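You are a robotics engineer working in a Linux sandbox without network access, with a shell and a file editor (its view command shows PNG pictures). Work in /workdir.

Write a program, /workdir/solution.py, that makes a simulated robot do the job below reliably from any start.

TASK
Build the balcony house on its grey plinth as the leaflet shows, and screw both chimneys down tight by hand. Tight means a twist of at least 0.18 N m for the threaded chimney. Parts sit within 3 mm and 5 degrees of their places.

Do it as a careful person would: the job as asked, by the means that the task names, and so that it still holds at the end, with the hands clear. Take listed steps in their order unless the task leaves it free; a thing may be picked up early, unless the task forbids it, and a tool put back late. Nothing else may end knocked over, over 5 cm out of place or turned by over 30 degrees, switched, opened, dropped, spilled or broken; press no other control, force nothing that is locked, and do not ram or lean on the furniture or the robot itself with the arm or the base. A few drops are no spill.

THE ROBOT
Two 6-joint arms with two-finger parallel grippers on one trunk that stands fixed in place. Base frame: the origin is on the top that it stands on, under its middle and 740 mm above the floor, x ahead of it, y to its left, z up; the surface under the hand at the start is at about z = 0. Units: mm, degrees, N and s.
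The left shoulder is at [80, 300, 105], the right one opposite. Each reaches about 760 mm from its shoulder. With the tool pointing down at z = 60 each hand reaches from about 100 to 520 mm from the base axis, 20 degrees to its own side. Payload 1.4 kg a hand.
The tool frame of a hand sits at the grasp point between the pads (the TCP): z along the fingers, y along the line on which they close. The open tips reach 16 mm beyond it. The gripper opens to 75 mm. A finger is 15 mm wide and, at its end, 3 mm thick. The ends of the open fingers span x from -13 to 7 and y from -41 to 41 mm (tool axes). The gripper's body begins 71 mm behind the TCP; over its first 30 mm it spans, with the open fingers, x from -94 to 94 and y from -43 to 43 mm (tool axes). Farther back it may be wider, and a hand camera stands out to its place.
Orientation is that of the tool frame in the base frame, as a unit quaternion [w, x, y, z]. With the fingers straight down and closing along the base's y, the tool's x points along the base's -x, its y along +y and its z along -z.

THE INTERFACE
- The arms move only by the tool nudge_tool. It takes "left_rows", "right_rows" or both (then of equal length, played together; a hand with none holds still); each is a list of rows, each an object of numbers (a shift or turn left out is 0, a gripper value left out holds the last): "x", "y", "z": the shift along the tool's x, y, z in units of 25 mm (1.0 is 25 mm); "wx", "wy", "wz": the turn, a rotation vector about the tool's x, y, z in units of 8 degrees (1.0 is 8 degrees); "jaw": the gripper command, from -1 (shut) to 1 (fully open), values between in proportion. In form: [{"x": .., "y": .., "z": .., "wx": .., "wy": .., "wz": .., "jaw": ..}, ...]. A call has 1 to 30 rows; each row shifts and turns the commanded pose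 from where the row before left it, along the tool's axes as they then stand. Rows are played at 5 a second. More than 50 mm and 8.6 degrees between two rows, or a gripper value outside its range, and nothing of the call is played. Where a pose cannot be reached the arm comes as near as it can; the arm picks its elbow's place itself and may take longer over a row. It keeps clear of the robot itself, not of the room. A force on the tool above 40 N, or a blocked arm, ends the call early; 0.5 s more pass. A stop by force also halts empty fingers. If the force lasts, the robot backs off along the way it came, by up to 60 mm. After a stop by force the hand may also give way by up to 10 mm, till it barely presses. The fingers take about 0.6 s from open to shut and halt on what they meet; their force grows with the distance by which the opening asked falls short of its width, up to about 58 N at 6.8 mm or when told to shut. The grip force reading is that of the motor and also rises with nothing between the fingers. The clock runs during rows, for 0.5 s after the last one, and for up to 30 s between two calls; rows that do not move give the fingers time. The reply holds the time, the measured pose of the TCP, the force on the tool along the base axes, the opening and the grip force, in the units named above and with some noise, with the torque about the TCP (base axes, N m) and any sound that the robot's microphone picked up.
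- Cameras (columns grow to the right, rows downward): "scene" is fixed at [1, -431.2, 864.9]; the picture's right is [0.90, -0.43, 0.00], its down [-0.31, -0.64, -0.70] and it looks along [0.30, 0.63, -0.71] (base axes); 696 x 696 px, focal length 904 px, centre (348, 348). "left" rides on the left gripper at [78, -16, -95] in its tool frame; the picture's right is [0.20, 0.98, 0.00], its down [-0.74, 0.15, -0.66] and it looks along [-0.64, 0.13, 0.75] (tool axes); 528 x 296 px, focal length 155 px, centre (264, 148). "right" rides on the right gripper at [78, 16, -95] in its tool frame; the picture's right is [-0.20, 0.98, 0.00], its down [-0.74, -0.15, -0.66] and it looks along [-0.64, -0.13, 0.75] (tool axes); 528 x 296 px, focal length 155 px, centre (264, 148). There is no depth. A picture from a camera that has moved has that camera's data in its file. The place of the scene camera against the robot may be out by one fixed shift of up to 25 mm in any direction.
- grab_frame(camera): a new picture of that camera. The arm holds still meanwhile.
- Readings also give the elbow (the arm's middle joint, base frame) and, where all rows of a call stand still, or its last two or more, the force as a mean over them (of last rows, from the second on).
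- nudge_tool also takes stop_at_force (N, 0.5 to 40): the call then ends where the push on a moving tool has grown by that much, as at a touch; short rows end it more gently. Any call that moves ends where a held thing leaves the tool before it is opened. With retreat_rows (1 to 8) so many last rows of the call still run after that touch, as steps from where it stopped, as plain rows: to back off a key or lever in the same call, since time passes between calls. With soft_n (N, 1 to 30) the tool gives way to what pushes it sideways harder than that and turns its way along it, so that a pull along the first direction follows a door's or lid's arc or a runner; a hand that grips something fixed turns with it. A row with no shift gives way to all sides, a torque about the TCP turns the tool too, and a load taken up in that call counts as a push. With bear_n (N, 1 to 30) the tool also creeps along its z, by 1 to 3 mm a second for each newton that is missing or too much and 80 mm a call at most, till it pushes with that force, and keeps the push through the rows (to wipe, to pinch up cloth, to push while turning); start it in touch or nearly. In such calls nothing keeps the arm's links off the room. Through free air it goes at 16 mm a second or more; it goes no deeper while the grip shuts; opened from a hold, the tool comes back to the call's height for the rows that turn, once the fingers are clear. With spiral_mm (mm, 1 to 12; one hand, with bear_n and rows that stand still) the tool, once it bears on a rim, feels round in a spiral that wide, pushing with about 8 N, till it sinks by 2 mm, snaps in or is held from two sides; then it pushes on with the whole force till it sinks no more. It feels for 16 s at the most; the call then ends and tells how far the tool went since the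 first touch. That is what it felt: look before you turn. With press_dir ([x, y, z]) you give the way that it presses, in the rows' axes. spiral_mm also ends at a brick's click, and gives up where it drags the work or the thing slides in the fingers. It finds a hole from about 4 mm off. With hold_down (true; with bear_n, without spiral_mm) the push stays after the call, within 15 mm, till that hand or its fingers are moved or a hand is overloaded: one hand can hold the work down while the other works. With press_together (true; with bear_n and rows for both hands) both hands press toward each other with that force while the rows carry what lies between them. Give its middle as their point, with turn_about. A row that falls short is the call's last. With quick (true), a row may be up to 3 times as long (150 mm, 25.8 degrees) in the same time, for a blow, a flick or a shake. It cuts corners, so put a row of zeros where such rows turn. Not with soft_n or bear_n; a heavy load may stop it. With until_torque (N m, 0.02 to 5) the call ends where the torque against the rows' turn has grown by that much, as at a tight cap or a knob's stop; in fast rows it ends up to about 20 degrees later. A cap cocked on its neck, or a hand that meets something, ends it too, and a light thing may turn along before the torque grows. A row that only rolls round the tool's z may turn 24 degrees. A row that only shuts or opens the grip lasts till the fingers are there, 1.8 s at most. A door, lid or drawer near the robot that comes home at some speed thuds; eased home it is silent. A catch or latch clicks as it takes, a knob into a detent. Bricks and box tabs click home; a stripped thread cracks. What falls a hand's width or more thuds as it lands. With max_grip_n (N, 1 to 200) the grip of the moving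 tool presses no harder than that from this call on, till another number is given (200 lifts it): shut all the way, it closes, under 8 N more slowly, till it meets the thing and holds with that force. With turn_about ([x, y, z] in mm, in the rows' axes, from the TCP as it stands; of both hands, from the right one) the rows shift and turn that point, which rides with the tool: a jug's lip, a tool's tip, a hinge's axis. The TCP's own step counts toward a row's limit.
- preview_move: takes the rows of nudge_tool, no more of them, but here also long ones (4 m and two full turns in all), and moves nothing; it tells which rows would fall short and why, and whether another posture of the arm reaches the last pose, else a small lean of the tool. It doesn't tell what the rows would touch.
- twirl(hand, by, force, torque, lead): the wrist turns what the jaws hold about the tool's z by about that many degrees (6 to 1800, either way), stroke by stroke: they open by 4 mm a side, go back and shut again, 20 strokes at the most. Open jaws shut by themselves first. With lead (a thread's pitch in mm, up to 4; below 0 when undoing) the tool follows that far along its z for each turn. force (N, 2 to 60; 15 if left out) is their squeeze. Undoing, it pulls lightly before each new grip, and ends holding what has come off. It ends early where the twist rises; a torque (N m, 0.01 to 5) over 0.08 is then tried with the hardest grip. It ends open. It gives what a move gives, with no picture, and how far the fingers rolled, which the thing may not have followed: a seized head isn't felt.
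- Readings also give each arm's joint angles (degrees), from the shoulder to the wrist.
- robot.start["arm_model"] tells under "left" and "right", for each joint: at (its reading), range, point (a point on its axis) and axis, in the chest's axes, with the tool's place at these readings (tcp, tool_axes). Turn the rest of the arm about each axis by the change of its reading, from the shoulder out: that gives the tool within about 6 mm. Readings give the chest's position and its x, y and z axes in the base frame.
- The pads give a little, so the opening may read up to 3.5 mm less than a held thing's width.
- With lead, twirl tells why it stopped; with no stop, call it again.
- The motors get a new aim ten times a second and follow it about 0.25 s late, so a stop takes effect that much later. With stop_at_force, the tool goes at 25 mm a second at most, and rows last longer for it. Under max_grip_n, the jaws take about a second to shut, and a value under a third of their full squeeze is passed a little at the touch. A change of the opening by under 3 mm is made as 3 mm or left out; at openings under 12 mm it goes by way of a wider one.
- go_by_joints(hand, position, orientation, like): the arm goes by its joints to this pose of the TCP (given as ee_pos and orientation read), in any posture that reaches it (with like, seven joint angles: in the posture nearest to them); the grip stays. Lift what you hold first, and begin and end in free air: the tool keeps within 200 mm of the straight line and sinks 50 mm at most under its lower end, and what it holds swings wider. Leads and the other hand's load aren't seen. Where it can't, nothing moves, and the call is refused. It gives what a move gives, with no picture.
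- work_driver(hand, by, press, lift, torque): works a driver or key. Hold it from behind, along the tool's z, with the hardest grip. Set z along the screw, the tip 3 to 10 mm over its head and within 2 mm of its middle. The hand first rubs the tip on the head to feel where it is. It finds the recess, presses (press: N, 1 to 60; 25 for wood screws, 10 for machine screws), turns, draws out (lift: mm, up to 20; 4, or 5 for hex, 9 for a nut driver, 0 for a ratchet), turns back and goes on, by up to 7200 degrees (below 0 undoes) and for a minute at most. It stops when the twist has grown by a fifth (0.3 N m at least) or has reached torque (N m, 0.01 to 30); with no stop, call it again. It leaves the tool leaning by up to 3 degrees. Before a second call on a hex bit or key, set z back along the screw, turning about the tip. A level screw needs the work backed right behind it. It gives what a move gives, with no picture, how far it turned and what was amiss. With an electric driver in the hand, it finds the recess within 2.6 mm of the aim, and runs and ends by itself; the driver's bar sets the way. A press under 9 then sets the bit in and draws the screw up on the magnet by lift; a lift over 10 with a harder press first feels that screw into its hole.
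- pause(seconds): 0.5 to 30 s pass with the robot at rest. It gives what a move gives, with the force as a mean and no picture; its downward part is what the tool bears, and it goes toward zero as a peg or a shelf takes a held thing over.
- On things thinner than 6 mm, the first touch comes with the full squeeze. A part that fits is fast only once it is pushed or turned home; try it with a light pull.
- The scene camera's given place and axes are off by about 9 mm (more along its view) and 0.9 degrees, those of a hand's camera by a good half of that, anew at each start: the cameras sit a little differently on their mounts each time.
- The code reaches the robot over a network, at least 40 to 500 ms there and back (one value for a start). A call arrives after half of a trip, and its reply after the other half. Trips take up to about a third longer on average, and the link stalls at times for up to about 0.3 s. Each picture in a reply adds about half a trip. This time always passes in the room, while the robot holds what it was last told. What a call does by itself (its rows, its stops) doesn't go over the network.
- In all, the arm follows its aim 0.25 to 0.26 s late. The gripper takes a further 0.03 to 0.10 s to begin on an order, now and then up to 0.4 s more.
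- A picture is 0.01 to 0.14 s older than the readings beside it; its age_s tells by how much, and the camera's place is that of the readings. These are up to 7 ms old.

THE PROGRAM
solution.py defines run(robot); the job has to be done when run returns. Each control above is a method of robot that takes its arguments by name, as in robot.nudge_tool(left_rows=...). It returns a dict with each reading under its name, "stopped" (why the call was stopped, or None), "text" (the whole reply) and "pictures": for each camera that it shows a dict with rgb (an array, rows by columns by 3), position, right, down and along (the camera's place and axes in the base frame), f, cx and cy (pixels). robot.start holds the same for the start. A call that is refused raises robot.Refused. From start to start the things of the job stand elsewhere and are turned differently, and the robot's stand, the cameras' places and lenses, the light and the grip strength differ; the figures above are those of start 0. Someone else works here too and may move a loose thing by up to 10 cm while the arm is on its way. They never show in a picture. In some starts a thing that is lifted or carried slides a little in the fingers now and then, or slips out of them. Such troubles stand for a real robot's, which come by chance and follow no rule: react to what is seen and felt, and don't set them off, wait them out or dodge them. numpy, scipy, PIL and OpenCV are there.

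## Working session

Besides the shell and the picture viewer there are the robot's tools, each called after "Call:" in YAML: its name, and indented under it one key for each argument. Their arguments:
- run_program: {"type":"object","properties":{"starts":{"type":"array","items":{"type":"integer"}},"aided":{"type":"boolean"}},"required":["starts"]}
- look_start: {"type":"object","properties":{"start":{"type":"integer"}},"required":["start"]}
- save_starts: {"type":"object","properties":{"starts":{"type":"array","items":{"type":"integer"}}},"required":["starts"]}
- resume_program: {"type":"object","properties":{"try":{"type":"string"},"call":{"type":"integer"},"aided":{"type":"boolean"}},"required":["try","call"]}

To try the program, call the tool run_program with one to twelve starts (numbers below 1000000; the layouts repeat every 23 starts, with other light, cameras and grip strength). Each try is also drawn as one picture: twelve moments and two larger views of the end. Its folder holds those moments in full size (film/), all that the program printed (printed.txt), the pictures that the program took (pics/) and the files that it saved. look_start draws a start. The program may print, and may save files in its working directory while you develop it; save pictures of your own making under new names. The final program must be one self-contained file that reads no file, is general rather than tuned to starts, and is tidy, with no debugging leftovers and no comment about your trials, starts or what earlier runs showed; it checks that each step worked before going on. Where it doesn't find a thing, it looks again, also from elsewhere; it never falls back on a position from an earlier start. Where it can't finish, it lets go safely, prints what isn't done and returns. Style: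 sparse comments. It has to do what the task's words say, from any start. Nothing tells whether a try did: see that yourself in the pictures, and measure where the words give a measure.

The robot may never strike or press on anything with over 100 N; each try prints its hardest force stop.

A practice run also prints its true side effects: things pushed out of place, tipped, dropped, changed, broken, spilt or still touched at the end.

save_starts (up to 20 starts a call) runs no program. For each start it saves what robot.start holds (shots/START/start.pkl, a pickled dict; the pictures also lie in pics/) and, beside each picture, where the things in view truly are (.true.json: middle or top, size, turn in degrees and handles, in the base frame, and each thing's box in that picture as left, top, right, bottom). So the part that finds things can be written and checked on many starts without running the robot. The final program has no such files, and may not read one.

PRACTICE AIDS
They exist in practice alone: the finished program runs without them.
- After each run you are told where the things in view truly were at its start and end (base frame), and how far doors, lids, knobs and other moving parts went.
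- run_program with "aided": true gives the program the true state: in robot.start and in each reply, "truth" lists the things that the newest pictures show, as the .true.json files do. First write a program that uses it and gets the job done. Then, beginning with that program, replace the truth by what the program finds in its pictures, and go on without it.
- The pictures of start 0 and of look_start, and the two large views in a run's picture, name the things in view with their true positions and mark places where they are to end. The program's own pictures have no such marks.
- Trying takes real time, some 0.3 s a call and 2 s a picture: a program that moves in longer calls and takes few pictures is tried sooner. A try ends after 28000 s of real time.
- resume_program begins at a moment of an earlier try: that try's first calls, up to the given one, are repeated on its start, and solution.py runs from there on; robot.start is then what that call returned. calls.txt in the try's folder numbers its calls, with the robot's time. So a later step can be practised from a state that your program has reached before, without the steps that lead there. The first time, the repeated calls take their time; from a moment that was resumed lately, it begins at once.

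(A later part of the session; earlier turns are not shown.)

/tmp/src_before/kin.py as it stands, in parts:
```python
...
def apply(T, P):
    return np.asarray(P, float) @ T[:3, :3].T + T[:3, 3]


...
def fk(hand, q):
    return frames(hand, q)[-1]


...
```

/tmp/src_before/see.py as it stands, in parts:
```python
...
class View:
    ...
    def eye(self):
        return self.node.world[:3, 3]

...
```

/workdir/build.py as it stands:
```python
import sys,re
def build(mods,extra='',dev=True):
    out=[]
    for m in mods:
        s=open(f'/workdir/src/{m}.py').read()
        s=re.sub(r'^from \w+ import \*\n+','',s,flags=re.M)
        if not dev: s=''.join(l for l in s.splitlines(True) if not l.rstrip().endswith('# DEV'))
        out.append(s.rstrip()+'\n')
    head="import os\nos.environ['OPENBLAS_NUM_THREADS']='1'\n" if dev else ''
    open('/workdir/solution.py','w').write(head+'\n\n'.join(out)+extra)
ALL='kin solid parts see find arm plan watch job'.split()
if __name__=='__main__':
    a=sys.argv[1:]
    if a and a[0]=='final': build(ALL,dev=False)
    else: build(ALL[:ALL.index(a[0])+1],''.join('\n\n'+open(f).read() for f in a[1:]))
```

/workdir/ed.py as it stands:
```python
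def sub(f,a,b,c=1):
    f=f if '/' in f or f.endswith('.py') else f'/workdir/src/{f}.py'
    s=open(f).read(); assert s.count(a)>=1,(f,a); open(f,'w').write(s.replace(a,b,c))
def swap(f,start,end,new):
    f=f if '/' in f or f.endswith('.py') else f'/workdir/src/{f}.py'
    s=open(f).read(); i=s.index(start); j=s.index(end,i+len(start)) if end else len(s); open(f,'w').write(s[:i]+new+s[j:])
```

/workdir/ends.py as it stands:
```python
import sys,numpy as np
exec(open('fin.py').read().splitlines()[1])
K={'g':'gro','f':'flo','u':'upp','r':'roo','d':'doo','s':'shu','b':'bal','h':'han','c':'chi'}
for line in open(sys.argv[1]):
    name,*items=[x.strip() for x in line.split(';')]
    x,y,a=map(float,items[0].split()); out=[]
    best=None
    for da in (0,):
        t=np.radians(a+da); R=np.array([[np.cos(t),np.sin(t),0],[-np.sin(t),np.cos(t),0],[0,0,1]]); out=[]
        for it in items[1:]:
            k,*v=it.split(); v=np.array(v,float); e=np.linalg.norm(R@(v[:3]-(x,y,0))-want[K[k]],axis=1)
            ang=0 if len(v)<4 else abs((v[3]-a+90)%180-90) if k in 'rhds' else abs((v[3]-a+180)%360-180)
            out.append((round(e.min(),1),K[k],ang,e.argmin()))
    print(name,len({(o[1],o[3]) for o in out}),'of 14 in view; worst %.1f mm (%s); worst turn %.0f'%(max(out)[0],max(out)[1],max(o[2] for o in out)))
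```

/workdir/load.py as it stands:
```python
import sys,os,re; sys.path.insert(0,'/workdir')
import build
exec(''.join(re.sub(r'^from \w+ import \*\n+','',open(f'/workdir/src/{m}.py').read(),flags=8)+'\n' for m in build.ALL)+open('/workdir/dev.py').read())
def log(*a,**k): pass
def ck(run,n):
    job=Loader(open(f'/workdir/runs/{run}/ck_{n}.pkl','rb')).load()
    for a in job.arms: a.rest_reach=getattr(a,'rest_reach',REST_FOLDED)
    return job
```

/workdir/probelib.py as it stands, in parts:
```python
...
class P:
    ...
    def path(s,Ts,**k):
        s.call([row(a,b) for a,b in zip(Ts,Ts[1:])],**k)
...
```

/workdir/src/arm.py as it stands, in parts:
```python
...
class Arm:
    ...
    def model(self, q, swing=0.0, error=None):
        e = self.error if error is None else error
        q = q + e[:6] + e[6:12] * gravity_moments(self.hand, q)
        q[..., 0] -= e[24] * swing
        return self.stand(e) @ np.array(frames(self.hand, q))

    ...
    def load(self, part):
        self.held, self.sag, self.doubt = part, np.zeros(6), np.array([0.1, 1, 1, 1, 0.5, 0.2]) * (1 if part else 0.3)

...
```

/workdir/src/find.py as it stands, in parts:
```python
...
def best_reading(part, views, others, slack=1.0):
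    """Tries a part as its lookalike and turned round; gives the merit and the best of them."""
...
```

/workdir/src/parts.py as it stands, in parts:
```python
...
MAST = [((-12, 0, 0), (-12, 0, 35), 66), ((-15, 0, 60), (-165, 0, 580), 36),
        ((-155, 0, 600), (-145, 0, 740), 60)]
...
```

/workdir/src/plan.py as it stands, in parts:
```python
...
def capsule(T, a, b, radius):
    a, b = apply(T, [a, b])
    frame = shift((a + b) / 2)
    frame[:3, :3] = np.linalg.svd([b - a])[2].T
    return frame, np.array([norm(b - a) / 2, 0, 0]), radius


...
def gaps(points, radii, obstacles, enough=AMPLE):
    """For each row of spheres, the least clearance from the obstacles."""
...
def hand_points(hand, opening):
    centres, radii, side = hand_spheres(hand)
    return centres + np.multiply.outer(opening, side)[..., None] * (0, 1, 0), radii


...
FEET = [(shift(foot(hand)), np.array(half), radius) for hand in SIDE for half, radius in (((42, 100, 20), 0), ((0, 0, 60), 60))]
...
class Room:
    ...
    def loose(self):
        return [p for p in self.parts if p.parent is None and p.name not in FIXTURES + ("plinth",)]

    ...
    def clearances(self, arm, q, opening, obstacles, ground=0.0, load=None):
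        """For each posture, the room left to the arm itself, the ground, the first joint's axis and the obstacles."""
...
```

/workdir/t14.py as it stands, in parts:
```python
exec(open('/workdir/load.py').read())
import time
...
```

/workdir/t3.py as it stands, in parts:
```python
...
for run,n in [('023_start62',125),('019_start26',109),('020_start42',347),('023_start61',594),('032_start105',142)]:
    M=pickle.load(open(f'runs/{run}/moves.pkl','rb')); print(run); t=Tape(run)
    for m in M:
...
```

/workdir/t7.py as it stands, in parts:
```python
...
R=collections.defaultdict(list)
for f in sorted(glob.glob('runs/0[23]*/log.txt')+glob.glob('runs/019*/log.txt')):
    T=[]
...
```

Call:
run_program:
  starts: [165,166,167,168,169,170,171,172,173,174,175,176]

```text
start 165: the program ran to its end; ended at 1572 s after 979 calls; force stops 0; side effects: none; picture: runs/041_start165/film.png
truly, at the start (base frame, mm): house plinth middle [412.0, -196.0, 106.0], turned -105.0 degrees; ground storey middle [182.0, 181.0, 35.0], turned 90.0 degrees; balcony floor middle [296.0, 1.0, 9.0], turned -93.0 degrees; upper storey middle [470.0, 23.0, 36.0], turned -88.0 degrees; tiled roof middle [364.0, 216.0, 18.0], turned -112.0 degrees; house door middle [430.0, -405.0, 38.0], turned -90.0 degrees; balcony shutter middle [430.0, -347.0, 38.0], turned -90.0 degrees; balcony shutter middle [430.0, -463.0, 38.0], turned -90.0 degrees; baluster middle [277.0, -355.0, 20.0], turned 152.0 degrees; baluster middle [258.0, -182.0, 20.0], turned 43.0 degrees; baluster middle [319.0, -390.0, 6.0], turned -90.0 degrees; baluster middle [228.0, -251.0, 20.0], turned 45.0 degrees; handrail middle [416.0, 24.0, 6.0], turned 88.0 degrees; threaded chimney middle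 [218.0, -349.0, 15.0], turned -124.0 degrees; lacquer tin middle [490.0, 345.0, 31.0], turned -90.0 degrees; lacquer tin middle [590.0, 330.0, 31.0], turned -90.0 degrees
truly, at the end (base frame, mm): house plinth middle [390.0, -185.0, 106.0], turned -122.0 degrees; ground storey middle [414.0, -201.0, 55.0], turned -123.0 degrees; balcony floor middle [393.0, -189.0, 99.0], turned -122.0 degrees; upper storey middle [414.0, -200.0, 133.0], turned -123.0 degrees; tiled roof middle [413.0, -199.0, 187.0], turned -122.0 degrees; house door middle [400.0, -193.0, 57.0], turned -123.0 degrees; handrail middle [362.0, -169.0, 135.0], turned 58.0 degrees; threaded chimney middle [437.0, -162.0, 220.0], turned -30.0 degrees; threaded chimney middle [389.0, -238.0, 220.0], turned -82.0 degrees; bus bonnet middle [222.0, -605.0, 14.0], turned -90.0 degrees; wheel set middle [225.0, -688.0, 20.0], turned -90.0 degrees; wheel set middle [317.0, -688.0, 20.0], turned -90.0 degrees; bus roof middle [380.0, -605.0, 13.0], turned 0.0 degrees; bus bumper middle [407.0, -686.0, 7.0], turned -90.0 degrees; bus chassis middle [215.0, -880.0, 19.0], turned -90.0 degrees
Setback: division by zero
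Setback: the chimney could not be reached
The house is built and both chimneys are tight.

start 166: the program ran to its end; ended at 1090 s after 842 calls; force stops 0; side effects: none; picture: runs/041_start166/film.png
truly, at the start (base frame, mm): house plinth middle [399.0, 206.0, 106.0], turned -90.0 degrees; ground storey middle [177.0, 405.0, 35.0], turned 67.0 degrees; balcony floor middle [348.0, 408.0, 9.0], turned 168.0 degrees; upper storey middle [291.0, 575.0, 36.0], turned 108.0 degrees; tiled roof middle [400.0, 605.0, 18.0], turned -90.0 degrees; house door middle [430.0, -5.0, 38.0], turned -90.0 degrees; balcony shutter middle [430.0, 53.0, 38.0], turned -90.0 degrees; balcony shutter middle [430.0, -63.0, 38.0], turned -90.0 degrees; baluster middle [478.0, 345.0, 20.0], turned -97.0 degrees; baluster middle [485.0, 85.0, 20.0], turned 100.0 degrees; baluster middle [251.0, 52.0, 20.0], turned 115.0 degrees; baluster middle [268.0, 171.0, 20.0], turned 40.0 degrees; handrail middle [504.0, 606.0, 6.0], turned -92.0 degrees; threaded chimney middle [181.0, 117.0, 15.0], turned 76.0 degrees; threaded chimney middle [292.0, 95.0, 15.0], turned 17.0 degrees; bus bumper middle [407.0, -286.0, 7.0], turned -90.0 degrees
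truly, at the end (base frame, mm): house plinth middle [399.0, 210.0, 106.0], turned -54.0 degrees; ground storey middle [422.0, 226.0, 55.0], turned -55.0 degrees; balcony floor middle [404.0, 213.0, 99.0], turned -54.0 degrees; upper storey middle [422.0, 226.0, 133.0], turned -55.0 degrees; tiled roof middle [423.0, 227.0, 187.0], turned 126.0 degrees; house door middle [409.0, 218.0, 57.0], turned -55.0 degrees; balcony shutter middle [392.0, 241.0, 133.0], turned -55.0 degrees; balcony shutter middle [427.0, 192.0, 133.0], turned -55.0 degrees; baluster middle [405.0, 147.0, 118.0], turned -127.0 degrees; baluster middle [362.0, 205.0, 118.0], turned 55.0 degrees; baluster middle [384.0, 176.0, 118.0], turned 121.0 degrees; baluster middle [342.0, 235.0, 118.0], turned 60.0 degrees; handrail middle [373.0, 190.0, 135.0], turned 126.0 degrees; threaded chimney middle [449.0, 190.0, 220.0], turned 166.0 degrees; threaded chimney middle [396.0, 263.0, 220.0], turned 40.0 degrees
The house is built and both chimneys are tight.

start 167: the program ran to its end; ended at 1080 s after 824 calls; force stops 0; side effects: none; picture: runs/041_start167/film.png
truly, at the start (base frame, mm): house plinth middle [408.0, 184.0, 106.0], turned -88.0 degrees; ground storey middle [156.0, 621.0, 35.0], turned -44.0 degrees; balcony floor middle [297.0, 469.0, 9.0], turned -96.0 degrees; upper storey middle [487.0, 542.0, 36.0], turned -100.0 degrees; tiled roof middle [343.0, 670.0, 18.0], turned 114.0 degrees; house door middle [430.0, -5.0, 38.0], turned -90.0 degrees; balcony shutter middle [430.0, 53.0, 38.0], turned -90.0 degrees; balcony shutter middle [430.0, -63.0, 38.0], turned -90.0 degrees; baluster middle [172.0, 196.0, 20.0], turned -152.0 degrees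; baluster middle [204.0, 169.0, 20.0], turned -171.0 degrees; baluster middle [508.0, 54.0, 20.0], turned -107.0 degrees; baluster middle [502.0, 111.0, 20.0], turned -91.0 degrees; handrail middle [473.0, 361.0, 6.0], turned -69.0 degrees; threaded chimney middle [257.0, 317.0, 15.0], turned -136.0 degrees; threaded chimney middle [313.0, 99.0, 15.0], turned -3.0 degrees; bus bumper middle [407.0, -286.0, 7.0], turned -90.0 degrees
truly, at the end (base frame, mm): house plinth middle [402.0, 222.0, 106.0], turned -55.0 degrees; ground storey middle [425.0, 238.0, 55.0], turned -56.0 degrees; balcony floor middle [406.0, 225.0, 99.0], turned -55.0 degrees; upper storey middle [426.0, 237.0, 133.0], turned -56.0 degrees; tiled roof middle [426.0, 237.0, 187.0], turned -56.0 degrees; house door middle [413.0, 229.0, 57.0], turned -56.0 degrees; balcony shutter middle [397.0, 253.0, 133.0], turned -56.0 degrees; balcony shutter middle [430.0, 204.0, 133.0], turned -56.0 degrees; baluster middle [406.0, 160.0, 118.0], turned 176.0 degrees; baluster middle [345.0, 249.0, 118.0], turned 90.0 degrees; baluster middle [386.0, 189.0, 118.0], turned -124.0 degrees; baluster middle [365.0, 219.0, 118.0], turned -146.0 degrees; handrail middle [375.0, 204.0, 135.0], turned -55.0 degrees; threaded chimney middle [399.0, 275.0, 220.0], turned 127.0 degrees; threaded chimney middle [451.0, 201.0, 220.0], turned -64.0 degrees
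Setback: the ground storey is not where it was
The house is built and both chimneys are tight.

start 168: the program ran to its end; ended at 1007 s after 788 calls; force stops 0; side effects: none; picture: runs/041_start168/film.png
truly, at the start (base frame, mm): house plinth middle [378.0, -181.0, 106.0], turned 27.0 degrees; ground storey middle [237.0, 196.0, 35.0], turned 60.0 degrees; balcony floor middle [318.0, 7.0, 9.0], turned -90.0 degrees; upper storey middle [497.0, 75.0, 36.0], turned -177.0 degrees; tiled roof middle [379.0, 269.0, 18.0], turned 86.0 degrees; house door middle [430.0, -405.0, 38.0], turned -90.0 degrees; balcony shutter middle [430.0, -347.0, 38.0], turned -90.0 degrees; balcony shutter middle [430.0, -463.0, 38.0], turned -90.0 degrees; baluster middle [481.0, -514.0, 20.0], turned -62.0 degrees; baluster middle [225.0, -283.0, 20.0], turned -136.0 degrees; baluster middle [473.0, -359.0, 20.0], turned -126.0 degrees; baluster middle [556.0, -498.0, 20.0], turned 82.0 degrees; handrail middle [162.0, -131.0, 6.0], turned -78.0 degrees; threaded chimney middle [239.0, -149.0, 15.0], turned -106.0 degrees; threaded chimney middle [284.0, -338.0, 15.0], turned -21.0 degrees; lacquer tin middle [490.0, 345.0, 31.0], turned -90.0 degrees
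truly, at the end (base frame, mm): house plinth middle [384.0, -180.0, 106.0], turned -15.0 degrees; ground storey middle [391.0, -153.0, 55.0], turned -15.0 degrees; balcony floor middle [385.0, -175.0, 99.0], turned -15.0 degrees; upper storey middle [390.0, -154.0, 133.0], turned -15.0 degrees; tiled roof middle [390.0, -153.0, 187.0], turned -15.0 degrees; balcony shutter middle [357.0, -160.0, 133.0], turned -15.0 degrees; balcony shutter middle [415.0, -176.0, 133.0], turned -15.0 degrees; baluster middle [392.0, -217.0, 118.0], turned -29.0 degrees; baluster middle [323.0, -198.0, 118.0], turned -155.0 degrees; baluster middle [357.0, -207.0, 118.0], turned -123.0 degrees; baluster middle [427.0, -225.0, 118.0], turned 93.0 degrees; handrail middle [375.0, -211.0, 135.0], turned 165.0 degrees; threaded chimney middle [348.0, -142.0, 220.0], turned -102.0 degrees; threaded chimney middle [435.0, -165.0, 220.0], turned -59.0 degrees; bus bonnet middle [222.0, -605.0, 14.0], turned -90.0 degrees; wheel set middle [225.0, -688.0, 20.0], turned -90.0 degrees
The house is built and both chimneys are tight.

start 169: the program ran to its end; ended at 1140 s after 882 calls; force stops 0; side effects: none; picture: runs/041_start169/film.png
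truly, at the start (base frame, mm): house plinth middle [412.0, 193.0, 106.0], turned -103.0 degrees; ground storey middle [275.0, 684.0, 35.0], turned 70.0 degrees; balcony floor middle [193.0, 438.0, 9.0], turned 67.0 degrees; upper storey middle [433.0, 419.0, 36.0], turned -94.0 degrees; tiled roof middle [546.0, 519.0, 18.0], turned -101.0 degrees; house door middle [430.0, -5.0, 38.0], turned -90.0 degrees; balcony shutter middle [430.0, 53.0, 38.0], turned -90.0 degrees; balcony shutter middle [430.0, -63.0, 38.0], turned -90.0 degrees; baluster middle [306.0, -124.0, 20.0], turned -75.0 degrees; baluster middle [292.0, 190.0, 20.0], turned 43.0 degrees; baluster middle [294.0, 90.0, 20.0], turned -150.0 degrees; baluster middle [241.0, 30.0, 20.0], turned -111.0 degrees; handrail middle [211.0, 207.0, 6.0], turned 77.0 degrees; threaded chimney middle [137.0, 309.0, 15.0], turned 75.0 degrees; threaded chimney middle [282.0, 145.0, 15.0], turned 173.0 degrees; bus bumper middle [407.0, -286.0, 7.0], turned -90.0 degrees
truly, at the end (base frame, mm): house plinth middle [409.0, 193.0, 106.0], turned -55.0 degrees; ground storey middle [432.0, 208.0, 55.0], turned -56.0 degrees; balcony floor middle [413.0, 196.0, 99.0], turned -56.0 degrees; upper storey middle [432.0, 209.0, 133.0], turned -57.0 degrees; tiled roof middle [432.0, 208.0, 187.0], turned 124.0 degrees; house door middle [420.0, 200.0, 57.0], turned -56.0 degrees; balcony shutter middle [402.0, 225.0, 133.0], turned -57.0 degrees; balcony shutter middle [435.0, 175.0, 133.0], turned -57.0 degrees; baluster middle [412.0, 131.0, 118.0], turned -50.0 degrees; baluster middle [351.0, 220.0, 118.0], turned 11.0 degrees; baluster middle [372.0, 190.0, 118.0], turned -125.0 degrees; baluster middle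 [393.0, 161.0, 118.0], turned 68.0 degrees; handrail middle [382.0, 176.0, 135.0], turned 124.0 degrees; threaded chimney middle [457.0, 172.0, 220.0], turned 72.0 degrees; threaded chimney middle [406.0, 246.0, 220.0], turned 127.0 degrees; lacquer tin middle [490.0, 745.0, 31.0], turned -90.0 degrees
Setback: a part has been moved
The house is built and both chimneys are tight.

start 170: the program ran to its end; ended at 1119 s after 813 calls; force stops 0; side effects: none; picture: runs/041_start170/film.png
truly, at the start (base frame, mm): house plinth middle [432.0, 205.0, 106.0], turned 175.0 degrees; ground storey middle [178.0, 442.0, 35.0], turned 101.0 degrees; balcony floor middle [300.0, 446.0, 9.0], turned -93.0 degrees; upper storey middle [463.0, 364.0, 36.0], turned -99.0 degrees; tiled roof middle [479.0, 576.0, 18.0], turned -89.0 degrees; house door middle [430.0, -5.0, 38.0], turned -90.0 degrees; balcony shutter middle [430.0, 53.0, 38.0], turned -90.0 degrees; balcony shutter middle [430.0, -63.0, 38.0], turned -90.0 degrees; baluster middle [411.0, -122.0, 20.0], turned -103.0 degrees; baluster middle [307.0, 32.0, 20.0], turned -19.0 degrees; baluster middle [233.0, 18.0, 20.0], turned 158.0 degrees; baluster middle [173.0, 172.0, 20.0], turned -125.0 degrees; handrail middle [385.0, 389.0, 6.0], turned -90.0 degrees; threaded chimney middle [146.0, 224.0, 15.0], turned 81.0 degrees; threaded chimney middle [222.0, 132.0, 15.0], turned -35.0 degrees; bus bumper middle [407.0, -286.0, 7.0], turned -90.0 degrees
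truly, at the end (base frame, mm): house plinth middle [390.0, 184.0, 106.0], turned -165.0 degrees; ground storey middle [397.0, 158.0, 55.0], turned -165.0 degrees; balcony floor middle [390.0, 178.0, 99.0], turned -165.0 degrees; upper storey middle [396.0, 158.0, 133.0], turned -165.0 degrees; tiled roof middle [397.0, 158.0, 187.0], turned -165.0 degrees; house door middle [394.0, 172.0, 57.0], turned -165.0 degrees; balcony shutter middle [421.0, 180.0, 133.0], turned -165.0 degrees; balcony shutter middle [363.0, 164.0, 133.0], turned -165.0 degrees; baluster middle [328.0, 200.0, 118.0], turned -41.0 degrees; baluster middle [434.0, 228.0, 118.0], turned -122.0 degrees; baluster middle [363.0, 209.0, 118.0], turned -151.0 degrees; baluster middle [398.0, 218.0, 118.0], turned 132.0 degrees; handrail middle [381.0, 214.0, 135.0], turned -166.0 degrees; threaded chimney middle [353.0, 145.0, 220.0], turned 147.0 degrees; threaded chimney middle [440.0, 168.0, 220.0], turned -70.0 degrees; wheel set middle [225.0, -288.0, 20.0], turned -90.0 degrees
The house is built and both chimneys are tight.

start 171: the program ran to its end; ended at 1151 s after 883 calls; force stops 0; side effects: none; picture: runs/041_start171/film.png
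truly, at the start (base frame, mm): house plinth middle [433.0, 87.0, 106.0], turned -79.0 degrees; ground storey middle [215.0, 427.0, 35.0], turned 139.0 degrees; balcony floor middle [244.0, 265.0, 9.0], turned 29.0 degrees; upper storey middle [456.0, 315.0, 36.0], turned -31.0 degrees; tiled roof middle [397.0, 534.0, 18.0], turned -3.0 degrees; house door middle [430.0, -105.0, 38.0], turned -90.0 degrees; balcony shutter middle [430.0, -47.0, 38.0], turned -90.0 degrees; balcony shutter middle [430.0, -163.0, 38.0], turned -90.0 degrees; baluster middle [509.0, -34.0, 20.0], turned 157.0 degrees; baluster middle [209.0, 56.0, 20.0], turned 54.0 degrees; baluster middle [174.0, 61.0, 20.0], turned 11.0 degrees; baluster middle [504.0, -79.0, 20.0], turned 1.0 degrees; handrail middle [492.0, 428.0, 6.0], turned 155.0 degrees; threaded chimney middle [243.0, 124.0, 15.0], turned 44.0 degrees; threaded chimney middle [289.0, 71.0, 15.0], turned 106.0 degrees; bus roof middle [380.0, -305.0, 13.0], turned 0.0 degrees
truly, at the end (base frame, mm): house plinth middle [391.0, 141.0, 106.0], turned -65.0 degrees; ground storey middle [417.0, 153.0, 55.0], turned -65.0 degrees; balcony floor middle [396.0, 143.0, 99.0], turned -66.0 degrees; upper storey middle [416.0, 153.0, 133.0], turned -65.0 degrees; tiled roof middle [418.0, 153.0, 187.0], turned -65.0 degrees; house door middle [402.0, 146.0, 57.0], turned -65.0 degrees; balcony shutter middle [389.0, 174.0, 133.0], turned -65.0 degrees; balcony shutter middle [416.0, 120.0, 133.0], turned -65.0 degrees; baluster middle [370.0, 111.0, 118.0], turned 135.0 degrees; baluster middle [340.0, 177.0, 118.0], turned -137.0 degrees; baluster middle [355.0, 144.0, 118.0], turned -170.0 degrees; baluster middle [384.0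, 78.0, 118.0], turned -9.0 degrees; handrail middle [362.0, 127.0, 135.0], turned 115.0 degrees; threaded chimney middle [436.0, 113.0, 220.0], turned -22.0 degrees; threaded chimney middle [398.0, 194.0, 220.0], turned 68.0 degrees; bus chassis middle [215.0, -580.0, 19.0], turned -90.0 degrees
Setback: the floor slipped out of the fingers
The house is built and both chimneys are tight.

start 172: the program ran to its end; ended at 1068 s after 804 calls; force stops 0; side effects: none; picture: runs/041_start172/film.png
truly, at the start (base frame, mm): house plinth middle [395.0, 221.0, 106.0], turned -94.0 degrees; ground storey middle [298.0, 590.0, 35.0], turned -19.0 degrees; balcony floor middle [213.0, 417.0, 9.0], turned -128.0 degrees; upper storey middle [454.0, 362.0, 36.0], turned 6.0 degrees; tiled roof middle [526.0, 562.0, 18.0], turned -157.0 degrees; house door middle [430.0, -5.0, 38.0], turned -90.0 degrees; balcony shutter middle [430.0, 53.0, 38.0], turned -90.0 degrees; balcony shutter middle [430.0, -63.0, 38.0], turned -90.0 degrees; baluster middle [532.0, -83.0, 20.0], turned -13.0 degrees; baluster middle [511.0, 153.0, 20.0], turned -146.0 degrees; baluster middle [392.0, 103.0, 20.0], turned 26.0 degrees; baluster middle [314.0, 84.0, 20.0], turned 88.0 degrees; handrail middle [228.0, 129.0, 6.0], turned 96.0 degrees; threaded chimney middle [295.0, 269.0, 15.0], turned 133.0 degrees; threaded chimney middle [290.0, 185.0, 15.0], turned -165.0 degrees; bus bumper middle [407.0, -286.0, 7.0], turned -90.0 degrees
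truly, at the end (base frame, mm): house plinth middle [421.0, 229.0, 106.0], turned -154.0 degrees; ground storey middle [433.0, 204.0, 55.0], turned -155.0 degrees; balcony floor middle [423.0, 223.0, 99.0], turned -154.0 degrees; upper storey middle [433.0, 204.0, 133.0], turned -154.0 degrees; tiled roof middle [434.0, 204.0, 187.0], turned -154.0 degrees; house door middle [426.0, 217.0, 57.0], turned -155.0 degrees; balcony shutter middle [453.0, 231.0, 133.0], turned -154.0 degrees; balcony shutter middle [400.0, 205.0, 133.0], turned -154.0 degrees; baluster middle [358.0, 234.0, 118.0], turned 55.0 degrees; baluster middle [455.0, 280.0, 118.0], turned -160.0 degrees; baluster middle [423.0, 265.0, 118.0], turned 4.0 degrees; baluster middle [390.0, 249.0, 118.0], turned 146.0 degrees; handrail middle [407.0, 257.0, 135.0], turned -154.0 degrees; threaded chimney middle [474.0, 223.0, 220.0], turned 157.0 degrees; threaded chimney middle [393.0, 184.0, 220.0], turned 110.0 degrees; bus chassis middle [215.0, -480.0, 19.0], turned -90.0 degrees
The house is built and both chimneys are tight.

start 173: the program ran to its end; ended at 1392 s after 859 calls; force stops 0; side effects: none; picture: runs/041_start173/film.png
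truly, at the start (base frame, mm): house plinth middle [373.0, -220.0, 106.0], turned -88.0 degrees; ground storey middle [566.0, 175.0, 35.0], turned 128.0 degrees; balcony floor middle [271.0, -16.0, 9.0], turned -161.0 degrees; upper storey middle [491.0, -31.0, 36.0], turned -84.0 degrees; tiled roof middle [290.0, 248.0, 18.0], turned -166.0 degrees; house door middle [430.0, -405.0, 38.0], turned -90.0 degrees; balcony shutter middle [430.0, -347.0, 38.0], turned -90.0 degrees; balcony shutter middle [430.0, -463.0, 38.0], turned -90.0 degrees; baluster middle [492.0, -286.0, 20.0], turned 61.0 degrees; baluster middle [508.0, -249.0, 20.0], turned -81.0 degrees; baluster middle [247.0, -154.0, 20.0], turned 119.0 degrees; handrail middle [398.0, -39.0, 6.0], turned -94.0 degrees; threaded chimney middle [242.0, -235.0, 15.0], turned 30.0 degrees; threaded chimney middle [232.0, -363.0, 15.0], turned -90.0 degrees; lacquer tin middle [490.0, 345.0, 31.0], turned -90.0 degrees; lacquer tin middle [590.0, 330.0, 31.0], turned -90.0 degrees
truly, at the end (base frame, mm): house plinth middle [389.0, -200.0, 106.0], turned -125.0 degrees; ground storey middle [412.0, -216.0, 55.0], turned -126.0 degrees; balcony floor middle [393.0, -203.0, 99.0], turned -125.0 degrees; upper storey middle [411.0, -216.0, 133.0], turned -125.0 degrees; tiled roof middle [411.0, -216.0, 187.0], turned 55.0 degrees; house door middle [400.0, -206.0, 57.0], turned -126.0 degrees; balcony shutter middle [415.0, -183.0, 133.0], turned -125.0 degrees; balcony shutter middle [382.0, -233.0, 133.0], turned -125.0 degrees; baluster middle [352.0, -197.0, 118.0], turned 69.0 degrees; baluster middle [331.0, -226.0, 118.0], turned -10.0 degrees; baluster middle [372.0, -167.0, 118.0], turned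 -91.0 degrees; baluster middle [393.0, -137.0, 118.0], turned 116.0 degrees; handrail middle [362.0, -182.0, 135.0], turned -125.0 degrees; threaded chimney middle [438.0, -179.0, 220.0], turned 54.0 degrees; threaded chimney middle [386.0, -253.0, 220.0], turned -44.0 degrees; wheel set middle [225.0, -688.0, 20.0], turned -90.0 degrees
Setback: the floor is not where it was
The house is built and both chimneys are tight.

start 174: the program ran to its end; ended at 1431 s after 974 calls; force stops 0; side effects: none; picture: runs/041_start174/film.png
truly, at the start (base frame, mm): house plinth middle [412.0, -198.0, 106.0], turned 57.0 degrees; ground storey middle [142.0, 91.0, 35.0], turned -96.0 degrees; balcony floor middle [283.0, 15.0, 9.0], turned 30.0 degrees; upper storey middle [542.0, 107.0, 36.0], turned -20.0 degrees; tiled roof middle [326.0, 234.0, 18.0], turned -86.0 degrees; house door middle [430.0, -405.0, 38.0], turned -90.0 degrees; balcony shutter middle [430.0, -347.0, 38.0], turned -90.0 degrees; balcony shutter middle [430.0, -463.0, 38.0], turned -90.0 degrees; baluster middle [418.0, -499.0, 20.0], turned 15.0 degrees; baluster middle [282.0, -262.0, 20.0], turned -77.0 degrees; baluster middle [235.0, -399.0, 20.0], turned 28.0 degrees; baluster middle [260.0, -332.0, 20.0], turned 66.0 degrees; handrail middle [426.0, 4.0, 6.0], turned -80.0 degrees; threaded chimney middle [160.0, -216.0, 15.0], turned 9.0 degrees; threaded chimney middle [238.0, -287.0, 15.0], turned 13.0 degrees; lacquer tin middle [490.0, 345.0, 31.0], turned -90.0 degrees
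truly, at the end (base frame, mm): house plinth middle [396.0, -198.0, 106.0], turned -20.0 degrees; ground storey middle [406.0, -171.0, 55.0], turned -20.0 degrees; balcony floor middle [398.0, -192.0, 99.0], turned -20.0 degrees; upper storey middle [406.0, -172.0, 133.0], turned -20.0 degrees; tiled roof middle [406.0, -172.0, 187.0], turned 160.0 degrees; baluster middle [334.0, -209.0, 118.0], turned -131.0 degrees; handrail middle [386.0, -227.0, 135.0], turned 161.0 degrees; threaded chimney middle [448.0, -186.0, 220.0], turned -110.0 degrees; threaded chimney middle [363.0, -156.0, 220.0], turned 71.0 degrees; bus bonnet middle [222.0, -605.0, 14.0], turned -90.0 degrees; wheel set middle [225.0, -688.0, 20.0], turned -90.0 degrees; wheel set middle [317.0, -688.0, 20.0], turned -90.0 degrees; bus roof middle [380.0, -605.0, 13.0], turned 0.0 degrees; bus bumper middle [407.0, -686.0, 7.0], turned -90.0 degrees; bus chassis middle [215.0, -880.0, 19.0], turned -90.0 degrees
Setback: the ground storey is not where it was
The house is built and both chimneys are tight.

start 175: the program ran to its end; ended at 1291 s after 915 calls; force stops 0; side effects: none; picture: runs/041_start175/film.png
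truly, at the start (base frame, mm): house plinth middle [368.0, 197.0, 106.0], turned -93.0 degrees; ground storey middle [201.0, 561.0, 35.0], turned 173.0 degrees; balcony floor middle [274.0, 391.0, 9.0], turned 135.0 degrees; upper storey middle [461.0, 388.0, 36.0], turned -82.0 degrees; tiled roof middle [410.0, 606.0, 18.0], turned 98.0 degrees; house door middle [430.0, -5.0, 38.0], turned -90.0 degrees; balcony shutter middle [430.0, 53.0, 38.0], turned -90.0 degrees; balcony shutter middle [430.0, -63.0, 38.0], turned -90.0 degrees; baluster middle [351.0, -123.0, 20.0], turned 25.0 degrees; baluster middle [228.0, 17.0, 20.0], turned -69.0 degrees; baluster middle [234.0, 91.0, 20.0], turned -5.0 degrees; baluster middle [482.0, 195.0, 20.0], turned 133.0 degrees; handrail middle [395.0, 400.0, 6.0], turned -91.0 degrees; threaded chimney middle [186.0, 160.0, 15.0], turned -41.0 degrees; threaded chimney middle [253.0, 129.0, 15.0], turned 164.0 degrees; bus bumper middle [407.0, -286.0, 7.0], turned -90.0 degrees
truly, at the end (base frame, mm): house plinth middle [388.0, 199.0, 106.0], turned -56.0 degrees; ground storey middle [411.0, 214.0, 55.0], turned -57.0 degrees; balcony floor middle [392.0, 202.0, 99.0], turned -57.0 degrees; upper storey middle [412.0, 214.0, 133.0], turned -57.0 degrees; tiled roof middle [412.0, 214.0, 187.0], turned -57.0 degrees; house door middle [399.0, 206.0, 57.0], turned -57.0 degrees; balcony shutter middle [382.0, 230.0, 133.0], turned -57.0 degrees; balcony shutter middle [416.0, 180.0, 133.0], turned -57.0 degrees; baluster middle [390.0, 137.0, 118.0], turned 42.0 degrees; baluster middle [371.0, 166.0, 118.0], turned -46.0 degrees; baluster middle [350.0, 197.0, 118.0], turned 7.0 degrees; baluster middle [331.0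, 227.0, 118.0], turned -88.0 degrees; handrail middle [360.0, 182.0, 135.0], turned -57.0 degrees; threaded chimney middle [436.0, 177.0, 220.0], turned 29.0 degrees; threaded chimney middle [386.0, 252.0, 220.0], turned 126.0 degrees
The house is built and both chimneys are tight.

start 176: the program ran to its end; ended at 1265 s after 838 calls; force stops 0; side effects: none; picture: runs/041_start176/film.png
truly, at the start (base frame, mm): house plinth middle [338.0, -190.0, 106.0], turned -94.0 degrees; ground storey middle [114.0, -45.0, 35.0], turned 85.0 degrees; balcony floor middle [312.0, 5.0, 9.0], turned -90.0 degrees; upper storey middle [470.0, 8.0, 36.0], turned -99.0 degrees; tiled roof middle [401.0, 199.0, 18.0], turned -128.0 degrees; house door middle [430.0, -405.0, 38.0], turned -90.0 degrees; balcony shutter middle [430.0, -347.0, 38.0], turned -90.0 degrees; balcony shutter middle [430.0, -463.0, 38.0], turned -90.0 degrees; baluster middle [167.0, -341.0, 20.0], turned -171.0 degrees; baluster middle [488.0, -267.0, 20.0], turned -130.0 degrees; baluster middle [235.0, -200.0, 20.0], turned 101.0 degrees; baluster middle [490.0, -235.0, 20.0], turned -168.0 degrees; handrail middle [398.0, 12.0, 6.0], turned -85.0 degrees; threaded chimney middle [180.0, -161.0, 15.0], turned -97.0 degrees; threaded chimney middle [188.0, -258.0, 15.0], turned 87.0 degrees; lacquer tin middle [490.0, 345.0, 31.0], turned -90.0 degrees
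truly, at the end (base frame, mm): house plinth middle [396.0, -187.0, 106.0], turned -132.0 degrees; ground storey middle [416.0, -204.0, 55.0], turned -132.0 degrees; balcony floor middle [399.0, -190.0, 99.0], turned -131.0 degrees; upper storey middle [416.0, -206.0, 133.0], turned -132.0 degrees; tiled roof middle [416.0, -204.0, 187.0], turned -132.0 degrees; balcony shutter middle [425.0, -173.0, 133.0], turned -132.0 degrees; balcony shutter middle [385.0, -218.0, 133.0], turned -132.0 degrees; baluster middle [336.0, -206.0, 118.0], turned 31.0 degrees; baluster middle [383.0, -153.0, 118.0], turned -153.0 degrees; baluster middle [359.0, -179.0, 118.0], turned 141.0 degrees; baluster middle [407.0, -126.0, 118.0], turned 66.0 degrees; handrail middle [371.0, -165.0, 135.0], turned -131.0 degrees; threaded chimney middle [446.0, -172.0, 220.0], turned -92.0 degrees; threaded chimney middle [386.0, -239.0, 220.0], turned 133.0 degrees; bus bonnet middle [222.0, -605.0, 14.0], turned -90.0 degrees; wheel set middle [225.0, -688.0, 20.0], turned -90.0 degrees
Setback: the chimney could not be reached
The house is built and both chimneys are tight.
```

```bash
cd /workdir && cat > e041.txt <<'E'
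165;390 -185 -122;g 414 -201 55 -123;f 393 -189 99 -122;u 414 -200 133 -123;r 413 -199 187 -122;d 400 -193 57 -123;h 362 -169 135 58;c 437 -162 220;c 389 -238 220
166;399 210 -54;g 422 226 55 -55;f 404 213 99 -54;u 422 226 133 -55;r 423 227 187 126;d 409 218 57 -55;s 392 241 133 -55;s 427 192 133 -55;b 405 147 118;b 362 205 118;b 384 176 118;b 342 235 118;h 373 190 135 126;c 449 190 220;c 396 263 220
167;402 222 -55;g 425 238 55 -56;f 406 225 99 -55;u 426 237 133 -56;r 426 237 187 -56;d 413 229 57 -56;s 397 253 133 -56;s 430 204 133 -56;b 406 160 118;b 345 249 118;b 386 189 118;b 365 219 118;h 375 204 135 -55;c 399 275 220;c 451 201 220
168;384 -180 -15;g 391 -153 55 -15;f 385 -175 99 -15;u 390 -154 133 -15;r 390 -153 187 -15;s 357 -160 133 -15;s 415 -176 133 -15;b 392 -217 118;b 323 -198 118;b 357 -207 118;b 427 -225 118;h 375 -211 135 165;c 348 -142 220;c 435 -165 220
169;409 193 -55;g 432 208 55 -56;f 413 196 99 -56;u 432 209 133 -57;r 432 208 187 124;d 420 200 57 -56;s 402 225 133 -57;s 435 175 133 -57;b 412 131 118;b 351 220 118;b 372 190 118;b 393 161 118;h 382 176 135 124;c 457 172 220;c 406 246 220
170;390 184 -165;g 397 158 55 -165;f 390 178 99 -165;u 396 158 133 -165;r 397 158 187 -165;d 394 172 57 -165;s 421 180 133 -165;s 363 164 133 -165;b 328 200 118;b 434 228 118;b 363 209 118;b 398 218 118;h 381 214 135 -166;c 353 145 220;c 440 168 220
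171;391 141 -65;g 417 153 55 -65;f 396 143 99 -66;u 416 153 133 -65;r 418 153 187 -65;d 402 146 57 -65;s 389 174 133 -65;s 416 120 133 -65;b 370 111 118;b 340 177 118;b 355 144 118;b 384 78 118;h 362 127 135 115;c 436 113 220;c 398 194 220
172;421 229 -154;g 433 204 55 -155;f 423 223 99 -154;u 433 204 133 -154;r 434 204 187 -154;d 426 217 57 -155;s 453 231 133 -154;s 400 205 133 -154;b 358 234 118;b 455 280 118;b 423 265 118;b 390 249 118;h 407 257 135 -154;c 474 223 220;c 393 184 220
173;389 -200 -125;g 412 -216 55 -126;f 393 -203 99 -125;u 411 -216 133 -125;r 411 -216 187 55;d 400 -206 57 -126;s 415 -183 133 -125;s 382 -233 133 -125;b 352 -197 118;b 331 -226 118;b 372 -167 118;b 393 -137 118;h 362 -182 135 -125;c 438 -179 220;c 386 -253 220
174;396 -198 -20;g 406 -171 55 -20;f 398 -192 99 -20;u 406 -172 133 -20;r 406 -172 187 160;b 334 -209 118;h 386 -227 135 161;c 448 -186 220;c 363 -156 220
175;388 199 -56;g 411 214 55 -57;f 392 202 99 -57;u 412 214 133 -57;r 412 214 187 -57;d 399 206 57 -57;s 382 230 133 -57;s 416 180 133 -57;b 390 137 118;b 371 166 118;b 350 197 118;b 331 227 118;h 360 182 135 -57;c 436 177 220;c 386 252 220
176;396 -187 -132;g 416 -204 55 -132;f 399 -190 99 -131;u 416 -206 133 -132;r 416 -204 187 -132;s 425 -173 133 -132;s 385 -218 133 -132;b 336 -206 118;b 383 -153 118;b 359 -179 118;b 407 -126 118;h 371 -165 135 -131;c 446 -172 220;c 386 -239 220
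E
python ends.py e041.txt; python lfmove.py 041; python front.py 041; grep -n " / " src/*.py | grep -v "DEV" | grep "/ min(\|/ len(\|/ max(\|/ amount\|/ count" | cut -c1-170
```

```text
165 8 of 14 in view; worst 2.0 mm (flo); worst turn 1
166 14 of 14 in view; worst 1.5 mm (roo); worst turn 1
167 14 of 14 in view; worst 2.1 mm (shu); worst turn 1
168 13 of 14 in view; worst 1.9 mm (bal); worst turn 0
169 14 of 14 in view; worst 1.9 mm (bal); worst turn 2
170 14 of 14 in view; worst 2.0 mm (bal); worst turn 1
171 14 of 14 in view; worst 1.7 mm (roo); worst turn 1
172 14 of 14 in view; worst 1.6 mm (bal); worst turn 1
173 14 of 14 in view; worst 1.5 mm (shu); worst turn 1
174 8 of 14 in view; worst 1.4 mm (han); worst turn 1
175 14 of 14 in view; worst 1.9 mm (bal); worst turn 1
176 13 of 14 in view; worst 2.0 mm (roo); worst turn 1
041 165:0.1(138)/0.1(260) 166:0.1(329) 167:0.1(192) 168:0.1(239)/0.1(10) 169:0.2(73) 170:0.1(197)/0.2(108) 171:0.2(268)/0.3(32) 172:0.1(274) 173:0.6(59)/0.1(28) 174:0.2(162)/0.3(13) 175:0.1(314) 176:0.1(310)/0.2(22)
src/find.py:194:    _, merit, best = second if lead < -1 / min(len(views), 3) else first
src/job.py:95:            by_chance = 2.5 / max(amount, 5)
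src/kin.py:107:    share = np.linspace(0, 1, int(max(distance / step, angle / min(step, 7))) + 2)
src/see.py:127:        s = (np.arange(len(i)) - (np.cumsum(count) - count)[i] + 0.5) / count[i]
src/see.py:130:        self.weight = (length / count)[i] * np.where(apply(W, self.points)[:, 2] < 1, SHADED, 1)
```

View /workdir/v/front.jpg

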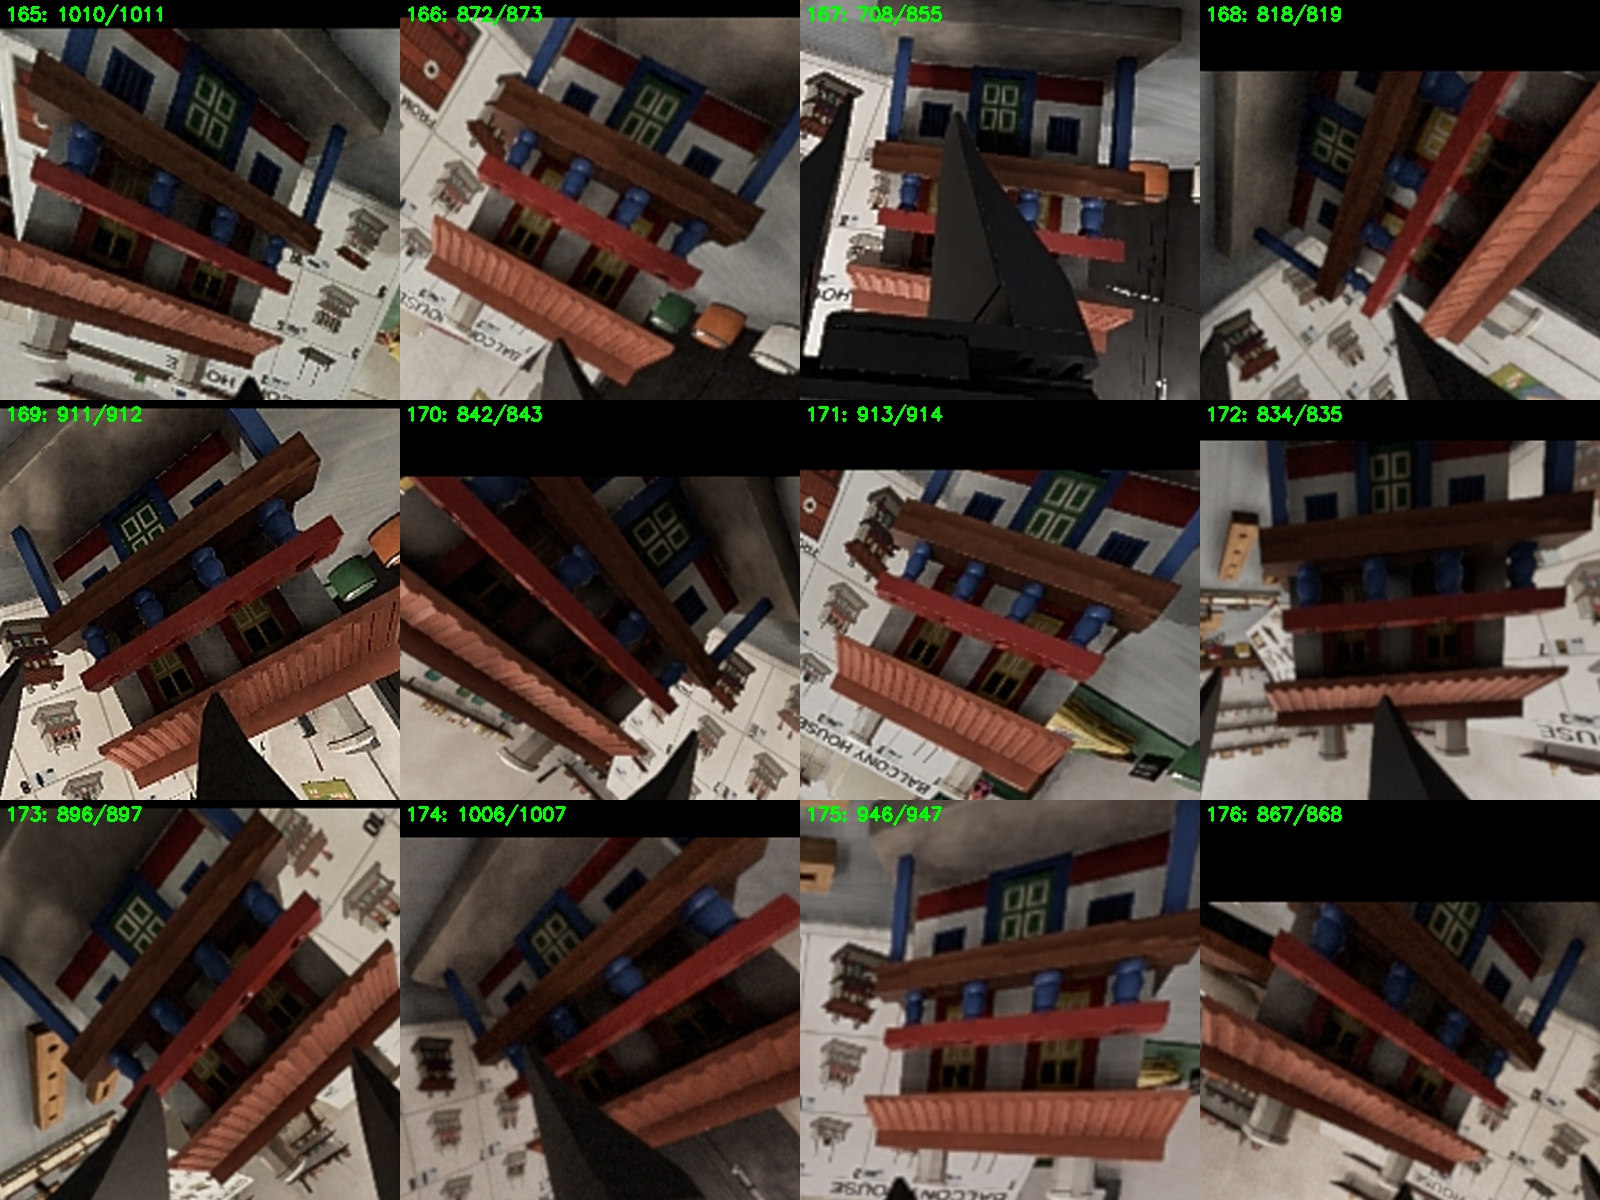

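```bash
cd /workdir && cat > t15.py <<'E'
exec(open('/workdir/load.py').read())
import glob
job=ck('038_start142',715)
try: best_reading(job.loose()[0],[],[])
except Exception as e: print('no views ->',repr(e))
rows=[]
for f in sorted(glob.glob('runs/0[23]*/log.txt')):
    run=f.split('/')[1]; L=[l for l in open(f) if "meet the robot" in l or 'other arm' in l and 'HEARD' in l]
    if not L or not os.path.exists(f'runs/{run}/moves.pkl') or int(run[:3])<27: continue
    M={m[0]:m for m in pickle.load(open(f'runs/{run}/moves.pkl','rb'))}
    for l in L[:2]:
        n=int(l[1:].split()[0]); m=M.get(n)
        if m is None: continue
        arm=[a for a in job.arms if a.hand==m[1]][0]; q=m[4]; T=fk(arm.hand,q)
        own=job.clearances(arm,q[None],36.,[])[0,0]
        pts,r=hand_points(arm.hand,36.); P=apply(arm.model(q)[-1],pts)
        print(run,n,m[1],m[8],q.round(),T[:3,3].round(),T[:3,2].round(2),'own %.0f'%own,'feet %.0f'%gaps(P[None],r,FEET,80)[0],'mast %.0f'%gaps(P[None],r,[capsule(np.eye(4),*c) for c in MAST],80)[0],l.split('short by')[1][:8])
E
python t15.py
```

```text
no views -> ZeroDivisionError('division by zero')
030_start77 63 left None [-58.  -3. 126.  84.  88.  30.] [137. 370.  90.] [-0.22 -0.41 -0.88] own 12 feet 25 mast 80  8.0 mm 
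033_start111 140 right None [ 84.  44.  38.  87. 146.  80.] [225. 152. 189.] [ 0.84  0.01 -0.55] own 12 feet 79 mast 80  28.0 mm
038_start142 725 right None [ 76. -34. 156.  27. 116.  33.] [ 160. -115.   28.] [ 0.54  0.35 -0.76] own 12 feet 23 mast 80  3.0 mm 
```

```bash
cd /workdir && python - <<'E'
from ed import *
sub('find',"lead < -1 / min(len(views), 3)","lead < -1 / np.clip(len(views), 1, 3)")
E
python t15.py | head -2; python build.py job dev.py
```

```text
030_start77 63 left None [-58.  -3. 126.  84.  88.  30.] [137. 370.  90.] [-0.22 -0.41 -0.88] own 12 feet 25 mast 80  8.0 mm 
033_start111 140 right None [ 84.  44.  38.  87. 146.  80.] [225. 152. 189.] [ 0.84  0.01 -0.55] own 12 feet 79 mast 80  28.0 mm
```

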